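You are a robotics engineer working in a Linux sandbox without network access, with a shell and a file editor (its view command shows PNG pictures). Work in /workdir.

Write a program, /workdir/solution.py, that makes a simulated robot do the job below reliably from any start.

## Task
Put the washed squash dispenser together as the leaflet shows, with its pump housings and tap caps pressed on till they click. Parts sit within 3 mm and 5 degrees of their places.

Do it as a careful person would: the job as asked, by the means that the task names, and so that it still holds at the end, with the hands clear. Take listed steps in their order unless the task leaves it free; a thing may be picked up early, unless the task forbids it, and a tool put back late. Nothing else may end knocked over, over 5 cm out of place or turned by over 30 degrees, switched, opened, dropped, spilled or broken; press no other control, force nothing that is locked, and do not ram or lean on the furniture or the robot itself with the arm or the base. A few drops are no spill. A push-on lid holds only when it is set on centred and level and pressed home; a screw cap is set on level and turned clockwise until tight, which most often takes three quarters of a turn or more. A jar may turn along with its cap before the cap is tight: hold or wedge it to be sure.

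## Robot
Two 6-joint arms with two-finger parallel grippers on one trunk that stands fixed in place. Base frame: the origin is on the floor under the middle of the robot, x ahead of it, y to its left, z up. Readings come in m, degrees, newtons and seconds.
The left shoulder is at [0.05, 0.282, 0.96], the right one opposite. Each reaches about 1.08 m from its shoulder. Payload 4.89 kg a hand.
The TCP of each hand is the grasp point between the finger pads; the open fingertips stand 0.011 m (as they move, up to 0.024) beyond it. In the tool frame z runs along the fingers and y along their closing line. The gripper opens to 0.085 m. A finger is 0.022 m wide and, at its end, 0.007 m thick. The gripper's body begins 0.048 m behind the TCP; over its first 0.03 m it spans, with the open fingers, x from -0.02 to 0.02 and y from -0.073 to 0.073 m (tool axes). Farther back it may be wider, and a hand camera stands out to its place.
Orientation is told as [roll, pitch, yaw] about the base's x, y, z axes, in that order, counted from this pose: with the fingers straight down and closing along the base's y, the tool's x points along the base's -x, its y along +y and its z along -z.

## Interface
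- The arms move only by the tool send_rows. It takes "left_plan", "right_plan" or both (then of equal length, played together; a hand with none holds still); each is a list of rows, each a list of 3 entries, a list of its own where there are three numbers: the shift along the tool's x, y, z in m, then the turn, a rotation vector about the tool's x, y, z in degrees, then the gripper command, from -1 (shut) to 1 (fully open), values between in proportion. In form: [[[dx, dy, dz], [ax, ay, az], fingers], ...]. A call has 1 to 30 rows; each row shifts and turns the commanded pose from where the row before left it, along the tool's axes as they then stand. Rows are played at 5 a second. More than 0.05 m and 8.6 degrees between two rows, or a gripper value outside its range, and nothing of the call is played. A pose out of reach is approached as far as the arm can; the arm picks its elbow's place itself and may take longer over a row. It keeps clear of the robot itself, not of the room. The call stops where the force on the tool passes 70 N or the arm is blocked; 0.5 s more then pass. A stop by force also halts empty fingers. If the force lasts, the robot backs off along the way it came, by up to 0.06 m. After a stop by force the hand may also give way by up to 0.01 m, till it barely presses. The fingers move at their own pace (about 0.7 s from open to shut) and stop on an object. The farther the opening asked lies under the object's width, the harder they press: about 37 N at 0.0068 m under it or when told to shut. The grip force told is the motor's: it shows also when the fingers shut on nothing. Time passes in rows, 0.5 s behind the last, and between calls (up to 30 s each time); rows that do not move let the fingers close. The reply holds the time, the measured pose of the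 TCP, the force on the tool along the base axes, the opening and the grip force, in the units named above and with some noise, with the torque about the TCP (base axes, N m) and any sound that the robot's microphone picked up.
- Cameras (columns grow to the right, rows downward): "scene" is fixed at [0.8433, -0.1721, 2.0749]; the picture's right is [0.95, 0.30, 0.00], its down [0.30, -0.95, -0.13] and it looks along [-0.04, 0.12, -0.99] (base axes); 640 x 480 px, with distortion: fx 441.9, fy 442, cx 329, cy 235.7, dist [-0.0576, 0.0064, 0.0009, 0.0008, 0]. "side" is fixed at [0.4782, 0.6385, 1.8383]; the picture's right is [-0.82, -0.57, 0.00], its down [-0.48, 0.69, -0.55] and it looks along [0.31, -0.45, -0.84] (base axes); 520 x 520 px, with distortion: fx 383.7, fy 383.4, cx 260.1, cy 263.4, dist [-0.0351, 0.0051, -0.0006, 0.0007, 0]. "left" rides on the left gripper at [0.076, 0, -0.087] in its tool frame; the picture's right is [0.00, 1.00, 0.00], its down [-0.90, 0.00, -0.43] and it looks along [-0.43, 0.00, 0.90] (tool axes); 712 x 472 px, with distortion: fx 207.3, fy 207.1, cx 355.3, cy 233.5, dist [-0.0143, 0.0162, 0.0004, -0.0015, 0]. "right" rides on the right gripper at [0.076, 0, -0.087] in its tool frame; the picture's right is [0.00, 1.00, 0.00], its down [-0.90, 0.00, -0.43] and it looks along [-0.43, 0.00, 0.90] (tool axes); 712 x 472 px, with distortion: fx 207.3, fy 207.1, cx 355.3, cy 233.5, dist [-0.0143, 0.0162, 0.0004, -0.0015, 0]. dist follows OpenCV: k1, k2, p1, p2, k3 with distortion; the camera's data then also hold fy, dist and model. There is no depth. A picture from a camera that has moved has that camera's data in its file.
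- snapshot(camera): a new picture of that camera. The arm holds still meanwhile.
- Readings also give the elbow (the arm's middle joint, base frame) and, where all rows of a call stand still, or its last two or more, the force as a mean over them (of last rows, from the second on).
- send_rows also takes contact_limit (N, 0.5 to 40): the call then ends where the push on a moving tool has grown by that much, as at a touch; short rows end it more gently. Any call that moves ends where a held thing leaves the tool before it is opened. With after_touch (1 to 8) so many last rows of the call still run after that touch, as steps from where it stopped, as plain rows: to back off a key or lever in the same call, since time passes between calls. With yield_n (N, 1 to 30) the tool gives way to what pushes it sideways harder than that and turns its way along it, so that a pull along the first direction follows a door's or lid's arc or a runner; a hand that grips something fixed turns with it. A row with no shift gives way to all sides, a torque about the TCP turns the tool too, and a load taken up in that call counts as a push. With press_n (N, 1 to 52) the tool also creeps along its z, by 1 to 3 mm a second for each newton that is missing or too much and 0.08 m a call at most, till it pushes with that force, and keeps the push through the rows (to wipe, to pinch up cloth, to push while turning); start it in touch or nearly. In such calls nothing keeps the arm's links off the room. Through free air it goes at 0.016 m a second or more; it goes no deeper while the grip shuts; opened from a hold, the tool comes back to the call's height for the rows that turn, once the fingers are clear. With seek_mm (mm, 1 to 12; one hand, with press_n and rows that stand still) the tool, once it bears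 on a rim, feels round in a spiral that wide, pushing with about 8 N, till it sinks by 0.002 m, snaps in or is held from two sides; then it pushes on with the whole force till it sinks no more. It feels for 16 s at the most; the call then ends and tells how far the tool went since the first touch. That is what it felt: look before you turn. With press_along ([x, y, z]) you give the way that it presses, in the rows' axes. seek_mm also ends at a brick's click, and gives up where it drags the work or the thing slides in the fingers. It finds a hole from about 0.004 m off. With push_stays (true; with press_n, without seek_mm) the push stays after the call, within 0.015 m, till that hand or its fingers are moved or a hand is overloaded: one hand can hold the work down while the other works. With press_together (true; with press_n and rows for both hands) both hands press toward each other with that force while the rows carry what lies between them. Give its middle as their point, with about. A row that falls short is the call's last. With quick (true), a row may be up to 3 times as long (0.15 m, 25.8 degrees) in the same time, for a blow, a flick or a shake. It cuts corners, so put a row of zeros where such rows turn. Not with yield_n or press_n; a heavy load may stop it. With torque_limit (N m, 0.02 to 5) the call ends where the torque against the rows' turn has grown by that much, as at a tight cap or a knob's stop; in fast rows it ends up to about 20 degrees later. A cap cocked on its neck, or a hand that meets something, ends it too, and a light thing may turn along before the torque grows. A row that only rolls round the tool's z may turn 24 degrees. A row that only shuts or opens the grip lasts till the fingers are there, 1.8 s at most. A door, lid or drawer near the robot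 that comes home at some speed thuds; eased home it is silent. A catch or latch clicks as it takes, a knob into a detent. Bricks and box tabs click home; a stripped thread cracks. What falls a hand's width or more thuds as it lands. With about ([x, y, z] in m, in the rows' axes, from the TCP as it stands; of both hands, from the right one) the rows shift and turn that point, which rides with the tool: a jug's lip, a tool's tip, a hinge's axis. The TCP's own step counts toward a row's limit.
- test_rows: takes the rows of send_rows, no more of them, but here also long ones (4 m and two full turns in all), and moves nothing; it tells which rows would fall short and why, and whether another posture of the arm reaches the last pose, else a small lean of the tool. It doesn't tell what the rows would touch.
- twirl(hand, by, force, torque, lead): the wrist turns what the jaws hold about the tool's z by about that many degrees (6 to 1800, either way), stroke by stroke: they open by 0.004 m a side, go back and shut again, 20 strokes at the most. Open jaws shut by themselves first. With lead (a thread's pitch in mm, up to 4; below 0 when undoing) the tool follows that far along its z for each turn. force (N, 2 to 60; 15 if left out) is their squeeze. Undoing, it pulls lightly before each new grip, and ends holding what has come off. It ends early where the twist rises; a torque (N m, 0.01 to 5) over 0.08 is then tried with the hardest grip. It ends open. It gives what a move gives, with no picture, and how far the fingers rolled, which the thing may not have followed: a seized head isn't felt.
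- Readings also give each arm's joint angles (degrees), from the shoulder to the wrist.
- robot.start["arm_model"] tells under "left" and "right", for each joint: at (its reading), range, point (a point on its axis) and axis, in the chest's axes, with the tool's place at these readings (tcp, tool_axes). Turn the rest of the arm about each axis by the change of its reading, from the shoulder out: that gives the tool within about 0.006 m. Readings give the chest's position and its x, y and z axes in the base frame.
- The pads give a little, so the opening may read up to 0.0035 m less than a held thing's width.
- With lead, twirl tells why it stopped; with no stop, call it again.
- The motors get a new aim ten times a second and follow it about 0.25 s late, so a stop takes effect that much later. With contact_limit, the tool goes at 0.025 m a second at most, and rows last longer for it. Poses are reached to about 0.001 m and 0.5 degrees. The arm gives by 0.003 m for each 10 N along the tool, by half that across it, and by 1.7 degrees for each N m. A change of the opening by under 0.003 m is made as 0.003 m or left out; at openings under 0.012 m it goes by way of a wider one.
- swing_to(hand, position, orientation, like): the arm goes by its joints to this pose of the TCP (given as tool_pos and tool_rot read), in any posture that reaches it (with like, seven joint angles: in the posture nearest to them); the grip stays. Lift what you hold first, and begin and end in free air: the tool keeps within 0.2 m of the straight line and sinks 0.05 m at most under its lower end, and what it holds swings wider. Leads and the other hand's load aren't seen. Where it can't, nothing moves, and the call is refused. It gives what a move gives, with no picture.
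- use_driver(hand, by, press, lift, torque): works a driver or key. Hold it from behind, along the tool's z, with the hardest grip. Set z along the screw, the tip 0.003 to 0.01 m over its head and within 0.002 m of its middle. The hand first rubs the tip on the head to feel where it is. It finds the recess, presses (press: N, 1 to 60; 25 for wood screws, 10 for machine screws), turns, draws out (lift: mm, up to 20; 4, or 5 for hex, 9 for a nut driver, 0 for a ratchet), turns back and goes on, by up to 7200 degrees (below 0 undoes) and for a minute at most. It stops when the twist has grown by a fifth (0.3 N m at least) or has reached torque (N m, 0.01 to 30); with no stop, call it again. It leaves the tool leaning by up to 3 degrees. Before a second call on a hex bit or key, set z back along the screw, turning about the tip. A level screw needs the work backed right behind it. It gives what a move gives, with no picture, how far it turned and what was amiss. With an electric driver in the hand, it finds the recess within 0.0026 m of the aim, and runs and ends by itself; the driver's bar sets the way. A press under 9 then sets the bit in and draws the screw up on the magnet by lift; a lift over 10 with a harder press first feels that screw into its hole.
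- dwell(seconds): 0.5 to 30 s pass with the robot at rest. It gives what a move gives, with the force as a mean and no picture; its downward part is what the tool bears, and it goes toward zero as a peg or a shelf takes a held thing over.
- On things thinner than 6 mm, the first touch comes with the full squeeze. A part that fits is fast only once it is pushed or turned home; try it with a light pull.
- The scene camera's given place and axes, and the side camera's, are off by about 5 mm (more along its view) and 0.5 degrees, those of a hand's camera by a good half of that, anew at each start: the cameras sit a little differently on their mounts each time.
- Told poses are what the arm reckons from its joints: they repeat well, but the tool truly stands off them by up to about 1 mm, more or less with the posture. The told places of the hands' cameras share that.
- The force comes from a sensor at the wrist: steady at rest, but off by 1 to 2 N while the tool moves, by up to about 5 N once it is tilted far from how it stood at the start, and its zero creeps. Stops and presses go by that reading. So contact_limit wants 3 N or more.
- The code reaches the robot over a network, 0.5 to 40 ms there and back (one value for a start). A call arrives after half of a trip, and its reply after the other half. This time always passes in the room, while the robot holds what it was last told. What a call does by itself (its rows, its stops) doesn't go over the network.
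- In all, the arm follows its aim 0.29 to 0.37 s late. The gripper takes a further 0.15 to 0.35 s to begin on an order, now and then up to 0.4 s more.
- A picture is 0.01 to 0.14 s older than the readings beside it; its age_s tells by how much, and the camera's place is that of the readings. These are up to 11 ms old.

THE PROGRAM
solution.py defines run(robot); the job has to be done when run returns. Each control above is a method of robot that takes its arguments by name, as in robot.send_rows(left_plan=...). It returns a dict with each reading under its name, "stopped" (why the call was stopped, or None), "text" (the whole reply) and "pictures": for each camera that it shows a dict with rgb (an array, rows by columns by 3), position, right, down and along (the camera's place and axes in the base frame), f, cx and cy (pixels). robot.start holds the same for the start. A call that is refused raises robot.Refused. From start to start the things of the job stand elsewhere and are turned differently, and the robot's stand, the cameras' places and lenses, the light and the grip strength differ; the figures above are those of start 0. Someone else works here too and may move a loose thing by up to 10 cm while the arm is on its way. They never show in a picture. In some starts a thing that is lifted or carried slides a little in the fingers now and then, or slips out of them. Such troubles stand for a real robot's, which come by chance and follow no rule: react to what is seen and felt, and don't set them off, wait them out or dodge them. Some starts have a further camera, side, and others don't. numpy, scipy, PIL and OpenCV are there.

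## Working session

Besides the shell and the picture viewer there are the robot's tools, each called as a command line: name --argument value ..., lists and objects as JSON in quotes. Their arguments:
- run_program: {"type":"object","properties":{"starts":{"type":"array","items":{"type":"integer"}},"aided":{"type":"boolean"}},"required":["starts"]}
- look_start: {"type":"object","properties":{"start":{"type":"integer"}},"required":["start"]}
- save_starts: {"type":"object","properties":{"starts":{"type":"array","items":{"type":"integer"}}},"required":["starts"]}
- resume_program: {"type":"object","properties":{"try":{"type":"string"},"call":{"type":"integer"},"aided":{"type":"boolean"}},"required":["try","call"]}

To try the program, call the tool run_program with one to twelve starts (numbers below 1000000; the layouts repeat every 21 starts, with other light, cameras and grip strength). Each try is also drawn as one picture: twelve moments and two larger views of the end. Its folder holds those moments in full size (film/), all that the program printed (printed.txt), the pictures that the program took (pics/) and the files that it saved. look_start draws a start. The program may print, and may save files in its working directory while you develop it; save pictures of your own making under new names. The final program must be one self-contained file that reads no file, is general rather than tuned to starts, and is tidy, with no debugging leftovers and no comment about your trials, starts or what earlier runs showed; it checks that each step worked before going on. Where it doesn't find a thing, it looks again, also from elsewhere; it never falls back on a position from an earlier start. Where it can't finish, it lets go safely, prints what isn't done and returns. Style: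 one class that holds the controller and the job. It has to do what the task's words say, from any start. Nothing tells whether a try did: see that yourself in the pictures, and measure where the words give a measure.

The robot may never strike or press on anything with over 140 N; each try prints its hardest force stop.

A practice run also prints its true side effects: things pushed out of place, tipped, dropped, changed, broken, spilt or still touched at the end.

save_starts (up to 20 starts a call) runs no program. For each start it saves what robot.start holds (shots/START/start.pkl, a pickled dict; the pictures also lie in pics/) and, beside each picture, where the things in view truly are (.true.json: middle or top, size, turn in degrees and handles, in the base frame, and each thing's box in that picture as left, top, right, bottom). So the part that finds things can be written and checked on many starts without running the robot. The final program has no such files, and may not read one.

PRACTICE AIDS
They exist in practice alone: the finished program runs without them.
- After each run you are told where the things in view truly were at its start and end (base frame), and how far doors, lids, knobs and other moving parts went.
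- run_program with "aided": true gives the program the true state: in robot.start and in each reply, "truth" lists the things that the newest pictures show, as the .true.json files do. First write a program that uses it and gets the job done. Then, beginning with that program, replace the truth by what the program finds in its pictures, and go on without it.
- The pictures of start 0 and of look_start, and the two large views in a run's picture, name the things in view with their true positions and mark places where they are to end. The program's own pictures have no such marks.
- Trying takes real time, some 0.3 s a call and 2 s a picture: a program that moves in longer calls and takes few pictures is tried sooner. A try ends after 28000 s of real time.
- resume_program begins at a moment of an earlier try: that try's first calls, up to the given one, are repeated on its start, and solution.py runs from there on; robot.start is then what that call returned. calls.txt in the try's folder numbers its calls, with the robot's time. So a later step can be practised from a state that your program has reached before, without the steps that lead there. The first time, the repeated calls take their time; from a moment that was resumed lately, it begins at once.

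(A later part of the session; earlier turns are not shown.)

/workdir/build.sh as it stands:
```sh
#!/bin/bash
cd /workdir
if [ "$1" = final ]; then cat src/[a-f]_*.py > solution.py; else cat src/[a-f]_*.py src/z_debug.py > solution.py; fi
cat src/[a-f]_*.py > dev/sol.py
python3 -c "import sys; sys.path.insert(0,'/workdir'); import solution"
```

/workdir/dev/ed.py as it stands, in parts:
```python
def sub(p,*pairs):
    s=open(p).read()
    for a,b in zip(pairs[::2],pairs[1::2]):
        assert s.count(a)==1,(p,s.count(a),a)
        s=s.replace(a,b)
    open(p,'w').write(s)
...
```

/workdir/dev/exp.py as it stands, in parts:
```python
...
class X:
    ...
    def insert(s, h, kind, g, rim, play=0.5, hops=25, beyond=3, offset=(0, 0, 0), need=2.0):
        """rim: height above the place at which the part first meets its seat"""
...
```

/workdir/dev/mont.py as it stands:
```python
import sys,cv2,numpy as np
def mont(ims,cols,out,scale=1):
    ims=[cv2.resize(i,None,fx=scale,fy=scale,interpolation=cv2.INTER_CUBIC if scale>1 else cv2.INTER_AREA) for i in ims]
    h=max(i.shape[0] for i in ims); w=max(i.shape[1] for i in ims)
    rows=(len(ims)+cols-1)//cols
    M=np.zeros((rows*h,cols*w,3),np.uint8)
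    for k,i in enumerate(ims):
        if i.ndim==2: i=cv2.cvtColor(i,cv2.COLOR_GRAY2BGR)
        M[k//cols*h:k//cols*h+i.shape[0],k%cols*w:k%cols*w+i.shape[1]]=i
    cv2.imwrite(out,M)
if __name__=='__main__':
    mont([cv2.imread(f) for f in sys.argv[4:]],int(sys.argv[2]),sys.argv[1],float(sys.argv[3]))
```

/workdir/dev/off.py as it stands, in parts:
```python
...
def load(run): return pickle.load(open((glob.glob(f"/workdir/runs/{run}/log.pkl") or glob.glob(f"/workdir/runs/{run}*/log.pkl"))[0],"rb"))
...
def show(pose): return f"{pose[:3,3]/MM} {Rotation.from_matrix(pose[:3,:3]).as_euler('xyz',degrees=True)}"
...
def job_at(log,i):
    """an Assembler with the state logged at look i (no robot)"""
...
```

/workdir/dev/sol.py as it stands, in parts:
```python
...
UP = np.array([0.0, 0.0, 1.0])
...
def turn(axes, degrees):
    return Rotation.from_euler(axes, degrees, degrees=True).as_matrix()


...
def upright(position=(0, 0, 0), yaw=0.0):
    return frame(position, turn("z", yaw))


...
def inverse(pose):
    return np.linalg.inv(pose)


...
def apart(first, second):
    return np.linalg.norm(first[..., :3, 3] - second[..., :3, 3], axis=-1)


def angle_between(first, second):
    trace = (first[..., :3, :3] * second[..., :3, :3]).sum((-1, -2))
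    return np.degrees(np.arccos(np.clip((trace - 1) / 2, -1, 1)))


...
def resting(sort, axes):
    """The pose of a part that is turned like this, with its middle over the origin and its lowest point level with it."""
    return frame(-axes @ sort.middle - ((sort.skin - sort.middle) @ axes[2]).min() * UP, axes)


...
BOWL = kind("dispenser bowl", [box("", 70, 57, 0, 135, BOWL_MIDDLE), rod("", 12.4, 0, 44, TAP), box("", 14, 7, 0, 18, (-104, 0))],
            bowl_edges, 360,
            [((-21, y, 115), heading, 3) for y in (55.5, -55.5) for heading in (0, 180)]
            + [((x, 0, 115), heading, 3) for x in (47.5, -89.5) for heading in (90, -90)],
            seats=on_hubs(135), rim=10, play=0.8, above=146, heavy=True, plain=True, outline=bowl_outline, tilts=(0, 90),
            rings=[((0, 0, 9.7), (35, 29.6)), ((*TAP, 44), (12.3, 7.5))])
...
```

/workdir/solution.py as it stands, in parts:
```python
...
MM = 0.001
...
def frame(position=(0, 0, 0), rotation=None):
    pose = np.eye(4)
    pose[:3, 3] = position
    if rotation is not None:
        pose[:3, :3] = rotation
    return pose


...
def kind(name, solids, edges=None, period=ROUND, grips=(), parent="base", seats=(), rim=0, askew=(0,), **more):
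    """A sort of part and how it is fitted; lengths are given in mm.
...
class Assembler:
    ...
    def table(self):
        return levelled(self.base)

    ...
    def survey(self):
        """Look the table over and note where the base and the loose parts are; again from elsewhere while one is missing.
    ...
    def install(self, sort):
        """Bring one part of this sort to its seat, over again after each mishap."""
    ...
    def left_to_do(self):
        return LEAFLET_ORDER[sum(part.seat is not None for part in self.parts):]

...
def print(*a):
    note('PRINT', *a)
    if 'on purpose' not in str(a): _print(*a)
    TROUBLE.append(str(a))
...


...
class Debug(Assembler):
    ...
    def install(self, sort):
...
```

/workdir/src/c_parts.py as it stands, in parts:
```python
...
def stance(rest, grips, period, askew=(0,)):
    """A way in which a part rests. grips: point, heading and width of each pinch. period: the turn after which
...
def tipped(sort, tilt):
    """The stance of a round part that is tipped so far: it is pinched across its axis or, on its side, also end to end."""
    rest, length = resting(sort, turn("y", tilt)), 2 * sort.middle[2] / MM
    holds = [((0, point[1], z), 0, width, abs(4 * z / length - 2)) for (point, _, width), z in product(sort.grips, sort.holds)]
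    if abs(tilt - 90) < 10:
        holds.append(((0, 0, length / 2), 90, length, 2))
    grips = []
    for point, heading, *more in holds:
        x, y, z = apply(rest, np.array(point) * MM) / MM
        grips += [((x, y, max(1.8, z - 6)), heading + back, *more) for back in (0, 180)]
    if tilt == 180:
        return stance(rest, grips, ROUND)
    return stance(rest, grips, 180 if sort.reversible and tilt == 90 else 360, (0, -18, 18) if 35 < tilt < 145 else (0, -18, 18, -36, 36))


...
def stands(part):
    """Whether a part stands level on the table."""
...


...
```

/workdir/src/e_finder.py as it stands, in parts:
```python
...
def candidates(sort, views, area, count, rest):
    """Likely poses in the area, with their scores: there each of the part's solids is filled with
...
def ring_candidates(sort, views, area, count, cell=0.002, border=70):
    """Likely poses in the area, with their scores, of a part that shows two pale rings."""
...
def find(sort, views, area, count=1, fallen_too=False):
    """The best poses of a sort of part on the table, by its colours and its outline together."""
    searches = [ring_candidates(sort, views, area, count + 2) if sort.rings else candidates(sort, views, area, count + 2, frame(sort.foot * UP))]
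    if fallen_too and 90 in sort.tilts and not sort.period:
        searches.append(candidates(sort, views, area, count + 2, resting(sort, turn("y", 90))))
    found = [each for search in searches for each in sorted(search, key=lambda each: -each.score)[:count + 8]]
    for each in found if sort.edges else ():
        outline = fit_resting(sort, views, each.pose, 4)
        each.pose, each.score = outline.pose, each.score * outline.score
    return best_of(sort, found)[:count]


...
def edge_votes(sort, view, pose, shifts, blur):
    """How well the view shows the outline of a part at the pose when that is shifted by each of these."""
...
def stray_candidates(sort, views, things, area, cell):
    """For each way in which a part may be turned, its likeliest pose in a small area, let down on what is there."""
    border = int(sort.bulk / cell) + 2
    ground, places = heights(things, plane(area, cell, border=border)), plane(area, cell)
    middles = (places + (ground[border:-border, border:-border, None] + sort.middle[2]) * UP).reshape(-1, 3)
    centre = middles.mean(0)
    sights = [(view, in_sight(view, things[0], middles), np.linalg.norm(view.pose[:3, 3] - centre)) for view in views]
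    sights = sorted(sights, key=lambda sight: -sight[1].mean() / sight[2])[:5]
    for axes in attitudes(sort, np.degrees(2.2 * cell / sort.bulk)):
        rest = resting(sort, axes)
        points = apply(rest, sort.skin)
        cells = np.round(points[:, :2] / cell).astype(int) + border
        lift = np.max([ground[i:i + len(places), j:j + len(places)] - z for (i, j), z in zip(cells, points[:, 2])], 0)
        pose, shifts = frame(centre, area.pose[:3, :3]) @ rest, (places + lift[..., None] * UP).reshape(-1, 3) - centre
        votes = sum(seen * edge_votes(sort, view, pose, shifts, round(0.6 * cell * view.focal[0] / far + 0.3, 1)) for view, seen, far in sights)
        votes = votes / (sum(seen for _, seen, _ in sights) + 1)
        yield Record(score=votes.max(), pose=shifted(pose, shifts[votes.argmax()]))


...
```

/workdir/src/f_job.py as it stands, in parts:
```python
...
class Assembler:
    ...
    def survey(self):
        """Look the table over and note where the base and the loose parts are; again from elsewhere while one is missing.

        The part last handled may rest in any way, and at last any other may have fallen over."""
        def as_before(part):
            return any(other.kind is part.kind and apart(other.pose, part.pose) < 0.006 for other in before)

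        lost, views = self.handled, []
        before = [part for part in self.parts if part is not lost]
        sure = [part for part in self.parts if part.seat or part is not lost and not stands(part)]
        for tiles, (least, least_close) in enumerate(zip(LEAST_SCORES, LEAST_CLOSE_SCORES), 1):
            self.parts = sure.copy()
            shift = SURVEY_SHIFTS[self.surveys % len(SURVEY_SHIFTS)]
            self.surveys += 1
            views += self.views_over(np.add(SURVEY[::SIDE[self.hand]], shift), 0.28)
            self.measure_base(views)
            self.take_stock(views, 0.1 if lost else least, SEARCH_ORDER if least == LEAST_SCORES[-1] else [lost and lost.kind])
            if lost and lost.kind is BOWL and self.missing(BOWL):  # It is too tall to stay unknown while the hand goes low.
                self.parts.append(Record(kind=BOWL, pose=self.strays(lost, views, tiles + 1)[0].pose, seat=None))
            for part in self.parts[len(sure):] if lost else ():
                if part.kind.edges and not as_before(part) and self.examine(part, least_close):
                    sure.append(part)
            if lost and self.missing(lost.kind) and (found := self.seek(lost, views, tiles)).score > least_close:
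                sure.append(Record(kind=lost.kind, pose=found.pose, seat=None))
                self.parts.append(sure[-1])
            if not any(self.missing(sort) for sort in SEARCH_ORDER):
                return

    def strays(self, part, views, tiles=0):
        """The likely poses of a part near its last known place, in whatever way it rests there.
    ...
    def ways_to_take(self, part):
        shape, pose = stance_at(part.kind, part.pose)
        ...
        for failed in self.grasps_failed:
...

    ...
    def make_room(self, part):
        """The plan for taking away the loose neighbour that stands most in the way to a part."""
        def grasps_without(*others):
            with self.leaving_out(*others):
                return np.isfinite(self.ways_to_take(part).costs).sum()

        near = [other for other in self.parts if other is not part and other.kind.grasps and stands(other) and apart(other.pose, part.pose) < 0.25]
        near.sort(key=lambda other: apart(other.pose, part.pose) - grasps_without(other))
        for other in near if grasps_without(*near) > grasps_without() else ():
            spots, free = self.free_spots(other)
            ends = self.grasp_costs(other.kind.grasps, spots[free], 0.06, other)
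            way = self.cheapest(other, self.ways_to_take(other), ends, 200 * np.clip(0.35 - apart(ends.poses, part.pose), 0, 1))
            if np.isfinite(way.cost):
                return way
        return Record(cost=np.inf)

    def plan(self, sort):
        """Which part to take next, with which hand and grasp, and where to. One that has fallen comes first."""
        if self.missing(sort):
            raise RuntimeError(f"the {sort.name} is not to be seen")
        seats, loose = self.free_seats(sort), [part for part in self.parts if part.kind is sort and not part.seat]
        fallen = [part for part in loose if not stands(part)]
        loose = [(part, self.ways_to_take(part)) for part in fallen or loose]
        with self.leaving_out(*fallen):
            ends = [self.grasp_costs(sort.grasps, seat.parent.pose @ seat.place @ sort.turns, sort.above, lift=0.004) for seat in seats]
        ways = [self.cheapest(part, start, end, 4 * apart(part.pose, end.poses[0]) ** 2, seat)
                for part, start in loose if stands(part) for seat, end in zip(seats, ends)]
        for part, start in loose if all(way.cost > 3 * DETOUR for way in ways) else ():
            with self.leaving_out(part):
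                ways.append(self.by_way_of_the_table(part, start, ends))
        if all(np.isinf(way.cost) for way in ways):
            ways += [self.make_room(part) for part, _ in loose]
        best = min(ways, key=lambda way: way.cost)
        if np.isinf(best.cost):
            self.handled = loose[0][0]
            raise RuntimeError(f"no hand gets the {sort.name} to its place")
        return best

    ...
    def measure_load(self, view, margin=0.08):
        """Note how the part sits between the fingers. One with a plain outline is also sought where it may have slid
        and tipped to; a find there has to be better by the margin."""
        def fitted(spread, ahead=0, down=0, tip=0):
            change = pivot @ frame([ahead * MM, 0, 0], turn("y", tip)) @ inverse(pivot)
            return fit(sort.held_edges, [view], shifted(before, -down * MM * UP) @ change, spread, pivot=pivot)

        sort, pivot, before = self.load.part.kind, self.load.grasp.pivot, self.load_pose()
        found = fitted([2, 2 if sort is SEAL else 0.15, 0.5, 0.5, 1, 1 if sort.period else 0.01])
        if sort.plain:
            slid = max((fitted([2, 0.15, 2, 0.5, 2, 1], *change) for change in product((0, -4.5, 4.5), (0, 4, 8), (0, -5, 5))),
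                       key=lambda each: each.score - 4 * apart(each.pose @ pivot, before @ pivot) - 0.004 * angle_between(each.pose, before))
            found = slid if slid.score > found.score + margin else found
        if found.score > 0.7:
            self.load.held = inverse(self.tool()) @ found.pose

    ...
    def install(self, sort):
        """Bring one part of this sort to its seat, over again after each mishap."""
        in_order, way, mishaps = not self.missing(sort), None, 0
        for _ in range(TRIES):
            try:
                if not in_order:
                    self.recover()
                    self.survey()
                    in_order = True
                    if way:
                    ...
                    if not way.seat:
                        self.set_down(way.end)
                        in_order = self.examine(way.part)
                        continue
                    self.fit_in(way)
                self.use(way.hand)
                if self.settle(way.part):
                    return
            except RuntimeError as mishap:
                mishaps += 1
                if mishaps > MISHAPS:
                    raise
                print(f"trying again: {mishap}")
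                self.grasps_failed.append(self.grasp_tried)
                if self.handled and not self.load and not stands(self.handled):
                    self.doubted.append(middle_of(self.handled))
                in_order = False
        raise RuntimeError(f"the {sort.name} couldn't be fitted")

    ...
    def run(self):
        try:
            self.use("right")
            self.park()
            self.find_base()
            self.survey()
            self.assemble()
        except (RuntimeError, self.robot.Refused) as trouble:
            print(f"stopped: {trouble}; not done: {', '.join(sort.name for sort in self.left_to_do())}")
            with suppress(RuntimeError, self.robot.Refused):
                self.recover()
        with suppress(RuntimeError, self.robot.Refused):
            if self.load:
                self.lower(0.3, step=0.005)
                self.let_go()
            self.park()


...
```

```bash
cd /workdir && cat > dev/rl.py <<'E'
"""rl.py RUN LOOK x y z [n]: resume at the survey (first view LOOK) after a slip; the lost part was last at x,y,z (base frame mm)."""
import sys,pickle,base64,subprocess
subprocess.run('/workdir/build.sh',check=True)
sys.path.insert(0,'/workdir/dev')
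from off import *
run,i=sys.argv[1],int(sys.argv[2]); pos=np.array(list(map(float,sys.argv[3:6])))*MM; n=int(sys.argv[6]) if len(sys.argv)>6 else 1
log=load(run); k,b=log[i],log[i-1]; j=job_at(log,i-1); lost=j.load.part
parts=[(p.kind.name,p.pose,bool(p.seat)) for p in j.parts if p is not lost]+[(lost.kind.name,j.table()@frame(pos),False)]
state=dict(mounts=k['mounts'],hand=k['hand'],base=k['base'],parts=parts,load=None,call=k['call']-1)
open('/workdir/solution.py','a').write(f"""
import base64
STATE = pickle.loads(base64.b64decode({base64.b64encode(pickle.dumps(state))!r}))
def experiment(job):
    job.handled = job.parts[-1]
    job.survey()
    for sort in job.left_to_do()[:{n}]: job.install(sort)
""")
print(run,'call',k['call']-1,lost.kind.name)
E
python3 dev/rl.py 040_start98 103 18 148 276
```

```text
040_start98 call 625 dispenser bowl
```

resume_program --try "040_start98" --call 625

```text
start 98: the program ran to its end; ended at 3831 s after 681 calls; force stops 0; side effects: none; picture: runs/043_start98/film.png
truly, at the start (base frame, m): drip pan middle [0.569, -0.352, 0.751], turned -143.0 degrees; drip grid middle [0.765, -0.13, 0.755], turned -132.0 degrees; bowl seal middle [1.001, -0.1, 0.745], turned 95.0 degrees; pump bush middle [0.395, -0.533, 0.747], turned 175.0 degrees; impeller middle [0.321, -0.564, 0.746], turned -3.0 degrees; spray tube middle [0.292, -0.681, 0.777], turned -124.0 degrees; dispenser bowl middle [0.925, -0.39, 0.808], turned -132.0 degrees; tap piston middle [0.237, -0.651, 0.762], turned 113.0 degrees; bowl lid middle [1.058, -0.264, 0.755], turned 11.0 degrees; bowl seal middle [0.91, -0.169, 0.745], turned -165.0 degrees; pump bush middle [0.333, -0.818, 0.747], turned -9.0 degrees; impeller middle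 [0.355, -0.75, 0.746], turned 47.0 degrees; spray tube middle [0.265, -0.723, 0.777], turned -124.0 degrees; dispenser bowl middle [0.579, -0.688, 0.808], turned -136.0 degrees; tap piston middle [0.411, -0.572, 0.762], turned 94.0 degrees; bowl lid middle [0.464, -0.797, 0.755], turned -129.0 degrees
truly, at the end (base frame, m): drip pan middle [0.648, -0.436, 0.763], turned -135.0 degrees; drip grid middle [0.647, -0.436, 0.771], turned -135.0 degrees; bowl seal middle [0.697, -0.575, 0.88], turned 68.0 degrees; pump bush middle [0.698, -0.575, 0.912], turned 131.0 degrees; impeller middle [0.698, -0.574, 0.911], turned 17.0 degrees; spray tube middle [0.698, -0.575, 0.958], turned -90.0 degrees; dispenser bowl middle [0.979, -0.243, 0.803], turned -180.0 degrees; tap piston middle [0.237, -0.651, 0.762], turned 113.0 degrees; bowl lid middle [1.094, -0.262, 0.755], turned 0.0 degrees; bowl seal middle [0.787, -0.486, 0.88], turned 171.0 degrees; impeller middle [0.788, -0.485, 0.911], turned 112.0 degrees; spray tube middle [0.787, -0.486, 0.958], turned -76.0 degrees; dispenser bowl middle [0.666, -0.543, 0.942], turned -135.0 degrees; tap piston middle [0.411, -0.572, 0.762], turned 94.0 degrees; bowl lid middle [0.464, -0.797, 0.755], turned -129.0 degrees; pump housing middle [0.787, -0.486, 0.92], turned 72.0 degrees
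trying again: no hand gets the dispenser bowl to its place
trying again: no hand gets the dispenser bowl to its place
trying again: the dispenser bowl is not to be seen
trying again: the dispenser bowl is not to be seen
trying again: no hand gets the dispenser bowl to its place
trying again: no hand gets the dispenser bowl to its place
File "solution.py", line 1634, in approach
    way = self.plan(sort)
  File "solution.py", line 2035, in plan
    way = Assembler.plan(self, sort)
  File "solution.py", line 1609, in plan
    raise RuntimeError(f"the {sort.name} is not to be seen")
RuntimeError: the dispenser bowl is not to be seen

 9058s
```

```bash
cd /workdir && grep -v "fit fitted\|  find \|  look [0-9]* *$" runs/043_start98/notes.txt | cut -c1-210 | head -40
```

```text
   strays dispenser bowl 2 113s 0.52 [-12.9 384.7  66. ] t89 | 0.12 [272.6 221.4  63.5] t86 | 0.07 [-217.1   66.    95.8] t96
   examine dispenser bowl [ 37.8 335.4 66.6] [-88.5 -6.3 28.5] look 7
   examined 0.54 [ 35.8 334.5 65.4] [-88.2 -5.5 28.8] tilt 88 None
   examine bowl lid [ 59.8 438.1 -0.3] [ 0. -0. 135.6] look 17
   examined 0.55 [ 59.1 438.5 -0.1] [ 0. -0. 135.1] tilt 0 None
PRINT trying again: no hand gets the dispenser bowl to its place
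   strays dispenser bowl 2 107s 0.26 [-14.6 384.1  65.7] t88 | 0.13 [291.6 521.7 126.9] t85 | 0.06 [241.7 251.7 119.7] t94
   examine dispenser bowl [ 36.4 335.1 65.1] [-87.8 -5.3 28.7] look 27
   examined 0.28 [ 35.5 333.9 65.8] [-88.5 -5.7 28.7] tilt 89 None
   examine dispenser bowl [ 35.6 334.4 65.2] [-88.2 -5.5 28.8] look 30
   examined 0.29 [ 35.4 333.9 65.5] [-88.1 -5.6 28.7] tilt 88 None
   strays dispenser bowl 1 45s 0.26 [-14.6 384.1  65.7] t88 | 0.05 [-166.   213.    70.5] t85 | 0.03 [179.6 191.4 122.1] t90
   examine dispenser bowl [ 36.4 335.1 65.1] [-87.8 -5.3 28.7] look 33
   examined 0.26 [ 35.3 333.7 65.6] [-88.4 -5.6 28.7] tilt 88 None
   examine dispenser bowl [-214.1 264.7 67.1] [ -85. -6.7 -154.9] look 36
   examined 0.10 [-182.2 203.8 70.1] [ 81.5 -7.9 -147.2] tilt 82 None
   examine dispenser bowl [244.8 174.4 143.3] [-99.9 -89. 84.9] look 39
   examined 0.04 [236.1 155.3 141.6] [-150.7 -88.1 48.2] tilt 92 None
   strays dispenser bowl 3 215s 0.27 [-14.9 383.9  65.3] t88 | 0.09 [298.7 358.7  68.4] t81 | 0.06 [322.1 489.2  76.6] t9
   examine dispenser bowl [ 35.9 334.8 65. ] [-88.1 -5.2 28.5] look 49
   examined 0.27 [ 35.4 334. 65.4] [-88.3 -5.4 28.7] tilt 88 None
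   examine dispenser bowl [ 35.3 334.6 65.2] [-88.2 -5.5 28.9] look 52
   examined 0.27 [ 35.3 334.1 65.5] [-88.3 -5.5 28.9] tilt 88 None
   strays dispenser bowl 2 117s 0.27 [-14.9 383.9  65.3] t88 | 0.09 [298.7 358.7  68.4] t81 | 0.06 [322.1 489.2  76.6] t9
   examine dispenser bowl [ 35.9 334.8 65. ] [-88.1 -5.2 28.5] look 55
   examined 0.27 [ 35.3 334. 65.6] [-88.2 -5.6 28.8] tilt 88 None
   examine dispenser bowl [229.2 350.8 57.6] [ -81.  0.7 -100.9] look 58
   examined 0.00 [229.2 350.8 57.6] [ -81.  0.7 -100.9] tilt 81 None
   examine dispenser bowl [322.5 513.7 10.3] [ 8.9 -1. 63.8] look 58
   examined 0.00 [322.5 513.7 10.3] [ 8.9 -1. 63.8] tilt 9 None
   strays dispenser bowl 4 350s 0.28 [-14.7 383.9  64.4] t88 | 0.08 [299.3 358.6  68. ] t82 | 0.05 [283.4 241.5  62.2] t91
   examine dispenser bowl [ 36.1 334.6 64. ] [-88.3 -4.6 28.5] look 65
   examined 0.29 [ 35.3 334. 65.7] [-88.2 -5.7 28.8] tilt 88 None
PRINT trying again: no hand gets the dispenser bowl to its place
   strays dispenser bowl 2 109s 0.18 [-14.7 384.   65.8] t88 | 0.13 [292.9 521.9 125.2] t85 | 0.06 [271.9 225.   63.7] t92
   examine dispenser bowl [ 36.5 335.2 65.3] [-87.9 -5.4 29. ] look 76
   examined 0.19 [ 35.3 333.3 65.7] [-88.4 -5.6 28.6] tilt 88 None
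   examine dispenser bowl [ 35.3 333.8 65.7] [-88.2 -5.7 28.8] look 79
   examined 0.19 [ 35.1 333.6 65.4] [-88.2 -5.5 28.8] tilt 88 None
   strays dispenser bowl 1 41s 0.18 [-14.7 384.   65.8] t88 | 0.04 [186.6 571.2  67.4] t0 | 0.04 [-170.2  214.7   62.5] t86
```

```bash
cd /workdir && python3 - <<'E'
import sys; sys.path.insert(0,'dev')
from ed import *
sub('src/f_job.py',"self.strays(lost, views, tiles + 1)[0].pose","self.strays(lost, views, tiles)[0].pose",
'''            raise RuntimeError(f"the {sort.name} is not to be seen")
        seats''','''            raise LookupError(f"the {sort.name} is not to be seen")
        seats''',
'''raise RuntimeError(f"no hand gets the {sort.name} to its place")''','''raise LookupError(f"no hand gets the {sort.name} to its place")''',
'''        """Bring one part of this sort to its seat, over again after each mishap."""''',
'''        """Bring one part of this sort to its seat, over again after each mishap; a search in vain counts as three."""''',
'''            except RuntimeError as mishap:
                mishaps += 1
''','''            except (RuntimeError, LookupError) as mishap:
                mishaps += 3 if isinstance(mishap, LookupError) else 1
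''',
"        except (RuntimeError, self.robot.Refused) as trouble:","        except (RuntimeError, LookupError, self.robot.Refused) as trouble:")
E
./build.sh; cat > /tmp/a.py <<'E'
import sys,warnings; sys.path.insert(0,'dev'); warnings.simplefilter('ignore')
from off import *
for run,i in (('040_start98',102),('040_start88',None)):
    log=load(run)
    if i is None: i=[n for n,k in enumerate(log) if k['load'] and k['load'][0]==BOWL.name][-4]
    j=job_at(log,i); part=j.load.part; j.load=None; j.handled=None
    print(run,[p.kind.name for p in j.parts if not p.seat])
    j.parts=[p for p in j.parts if p.seat or p is part]
    for side,yaw,y in product((0,90,270),(0,90,180,270),(0.3,)):
        part.pose=j.table()@frame([-0.05,y,0])@resting(BOWL,turn('zyz',[side,90,yaw]))
        t=time.time()
        try: w=j.plan(BOWL); print(side,yaw,w.hand,round(w.cost,1),round(time.time()-t),end=' | ')
        except LookupError as e: print(side,yaw,'none',int(np.isfinite(j.ways_to_take(part).costs).sum()),end=' | ')
    print()
E
OMP_NUM_THREADS=1 timeout 200 python3 /tmp/a.py
```

```text
040_start98 ['dispenser bowl', 'bowl lid', 'bowl lid', 'rack', 'tap cap', 'tap cap', 'tap piston', 'tap piston']
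0 0 none 0 | 0 90 none 0 | 0 180 right 5.4 7 | 0 270 none 0 | 90 0 none 0 | 90 90 none 0 | 90 180 right 5.4 6 | 90 270 none 0 | 270 0 none 0 | 270 90 none 0 | 270 180 right 5.3 6 | 270 270 none 0 | 
040_start88 ['dispenser bowl', 'bowl lid', 'bowl lid', 'rack', 'tap cap', 'tap cap', 'tap piston', 'tap piston']
0 0 none 0 | 0 90 left 5.7 10 | 0 180 left 5.8 10 | 0 270 none 0 | 90 0 none 0 | 90 90 left 5.8 9 | 90 180 left 5.6 9 | 90 270 none 0 | 270 0 none 0 | 270 90 left 5.7 9 | 270 180 left 5.6 10 | 270 270 none 0 | 
```

```bash
cd /workdir && cat build.sh && cat src/a_geometry.py src/b_outlines.py src/c_parts.py src/d_cameras.py src/e_finder.py src/f_job.py > /tmp/final.py && python3 - <<'E'
import ast,re,collections
s=open('/tmp/final.py').read(); t=ast.parse(s)
names=[n.name for n in ast.walk(t) if isinstance(n,(ast.FunctionDef,ast.ClassDef))]
for n in t.body:
    if isinstance(n,ast.Assign):
        names+=[x.id for tg in n.targets for x in ast.walk(tg) if isinstance(x,ast.Name)]
    if isinstance(n,(ast.Import,ast.ImportFrom)): names+=[a.asname or a.name for a in n.names]
print('unused',[n for n in names if len(re.findall(r'\b'+n+r'\b',s))<2])
for f in ast.walk(t):
    if isinstance(f,ast.FunctionDef):
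        used={x.id for x in ast.walk(f) if isinstance(x,ast.Name) and isinstance(x.ctx,ast.Load)}
        stored={x.id for x in ast.walk(f) if isinstance(x,ast.Name) and isinstance(x.ctx,ast.Store)}|{a.arg for a in f.args.args}
        u=stored-used-{'_','self'}
        if u: print(f.name,u)
print(len(s.splitlines()),max(map(len,s.splitlines())),[i+1 for i,l in enumerate(s.splitlines()) if len(l)>140])
print(re.findall(r'.*(?:open\(|pickle|truth|start \d|trial|debug).*',s))
E
```

```text
#!/bin/bash
cd /workdir
if [ "$1" = final ]; then cat src/[a-f]_*.py > solution.py; else cat src/[a-f]_*.py src/z_debug.py > solution.py; fi
cat src/[a-f]_*.py > dev/sol.py
python3 -c "import sys; sys.path.insert(0,'/workdir'); import solution"
unused ['__init__']
bush_edges {'eye'}
shaded_bush_edges {'eye'}
seated_bush_edges {'eye'}
tap_edges {'eye'}
gripper_edges {'eye'}
1947 147 [625, 926, 1014, 1596, 1688]
[]
```

```bash
cd /workdir && python3 - <<'E'
import sys; sys.path.insert(0,'dev')
from ed import *
sub('src/c_parts.py','''    return stance(rest, grips, 180 if sort.reversible and tilt == 90 else 360, (0, -18, 18) if 35 < tilt < 145 else (0, -18, 18, -36, 36))''',
'''    askew = (0, -18, 18) if 35 < tilt < 145 else (0, -18, 18, -36, 36)
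    return stance(rest, grips, 180 if sort.reversible and tilt == 90 else 360, askew)''')
sub('src/e_finder.py','''    searches = [ring_candidates(sort, views, area, count + 2) if sort.rings else candidates(sort, views, area, count + 2, frame(sort.foot * UP))]''',
'''    searches = [ring_candidates(sort, views, area, count + 2) if sort.rings
                else candidates(sort, views, area, count + 2, frame(sort.foot * UP))]''',
'''        votes = sum(seen * edge_votes(sort, view, pose, shifts, round(0.6 * cell * view.focal[0] / far + 0.3, 1)) for view, seen, far in sights)''',
'''        votes = sum(seen * edge_votes(sort, view, pose, shifts, round(0.6 * cell * view.focal[0] / far + 0.3, 1))
                    for view, seen, far in sights)''')
sub('src/f_job.py','''        near = [other for other in self.parts if other is not part and other.kind.grasps and stands(other) and apart(other.pose, part.pose) < 0.25]''',
'''        near = [other for other in self.parts
                if other is not part and other.kind.grasps and stands(other) and apart(other.pose, part.pose) < 0.25]''',
'''                       key=lambda each: each.score - 4 * apart(each.pose @ pivot, before @ pivot) - 0.004 * angle_between(each.pose, before))''',
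'''                       key=lambda each: (each.score - 4 * apart(each.pose @ pivot, before @ pivot)
                                         - 0.004 * angle_between(each.pose, before)))''')
E
./build.sh && OMP_NUM_THREADS=1 timeout 300 python3 dev/smoke.py 030_start42 2>&1 | tail -1; cat > /tmp/a.py <<'E'
import sys,warnings; sys.path.insert(0,'dev'); warnings.simplefilter('ignore')
from off import *
log=load('040_start98')
j=job_at(log,102); part=j.load.part; j.load=None
part.pose=j.table()@upright([0.04,0.27,0.05],3)
views=[view(log[i]) for i,k in enumerate(log) if 91<=i<101 and not k['load']]
print(len(views),[log[i]['tag'][-25:] for i in range(91,102)])
for f in j.strays(part,views[-4:]): print(round(f.score,2),show(inverse(j.table())@f.pose),stands(Record(kind=BOWL,pose=f.pose,seat=None)))
print(show(inverse(j.table())@[p for n,p,s in log[101]['parts'] if n==BOWL.name and not s][0]))
E
OMP_NUM_THREADS=1 timeout 200 python3 /tmp/a.py; ./build.sh final; cp -r src src_044
```

```text
030_start42 21 1 1.637636511689761 [np.float64(1.8), np.float64(5.2), np.float64(3.0)]
10 ['rvey/views_over/view_from', 'rvey/views_over/view_from', 'rvey/views_over/view_from', 'rvey/views_over/view_from', 'rvey/views_over/view_from', 'rvey/views_over/view_from', 'rvey/views_over/view_from', 'look/views_over/view_from', 'look/views_over/view_from', 'look/views_over/view_from', 'oach/approach/look_before']
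0.63 [ 74.2 265.    0.2] [ 0.   0.  18.5] True
[ 74.2 265.    0.2] [ 0.   0.  18.5]
```

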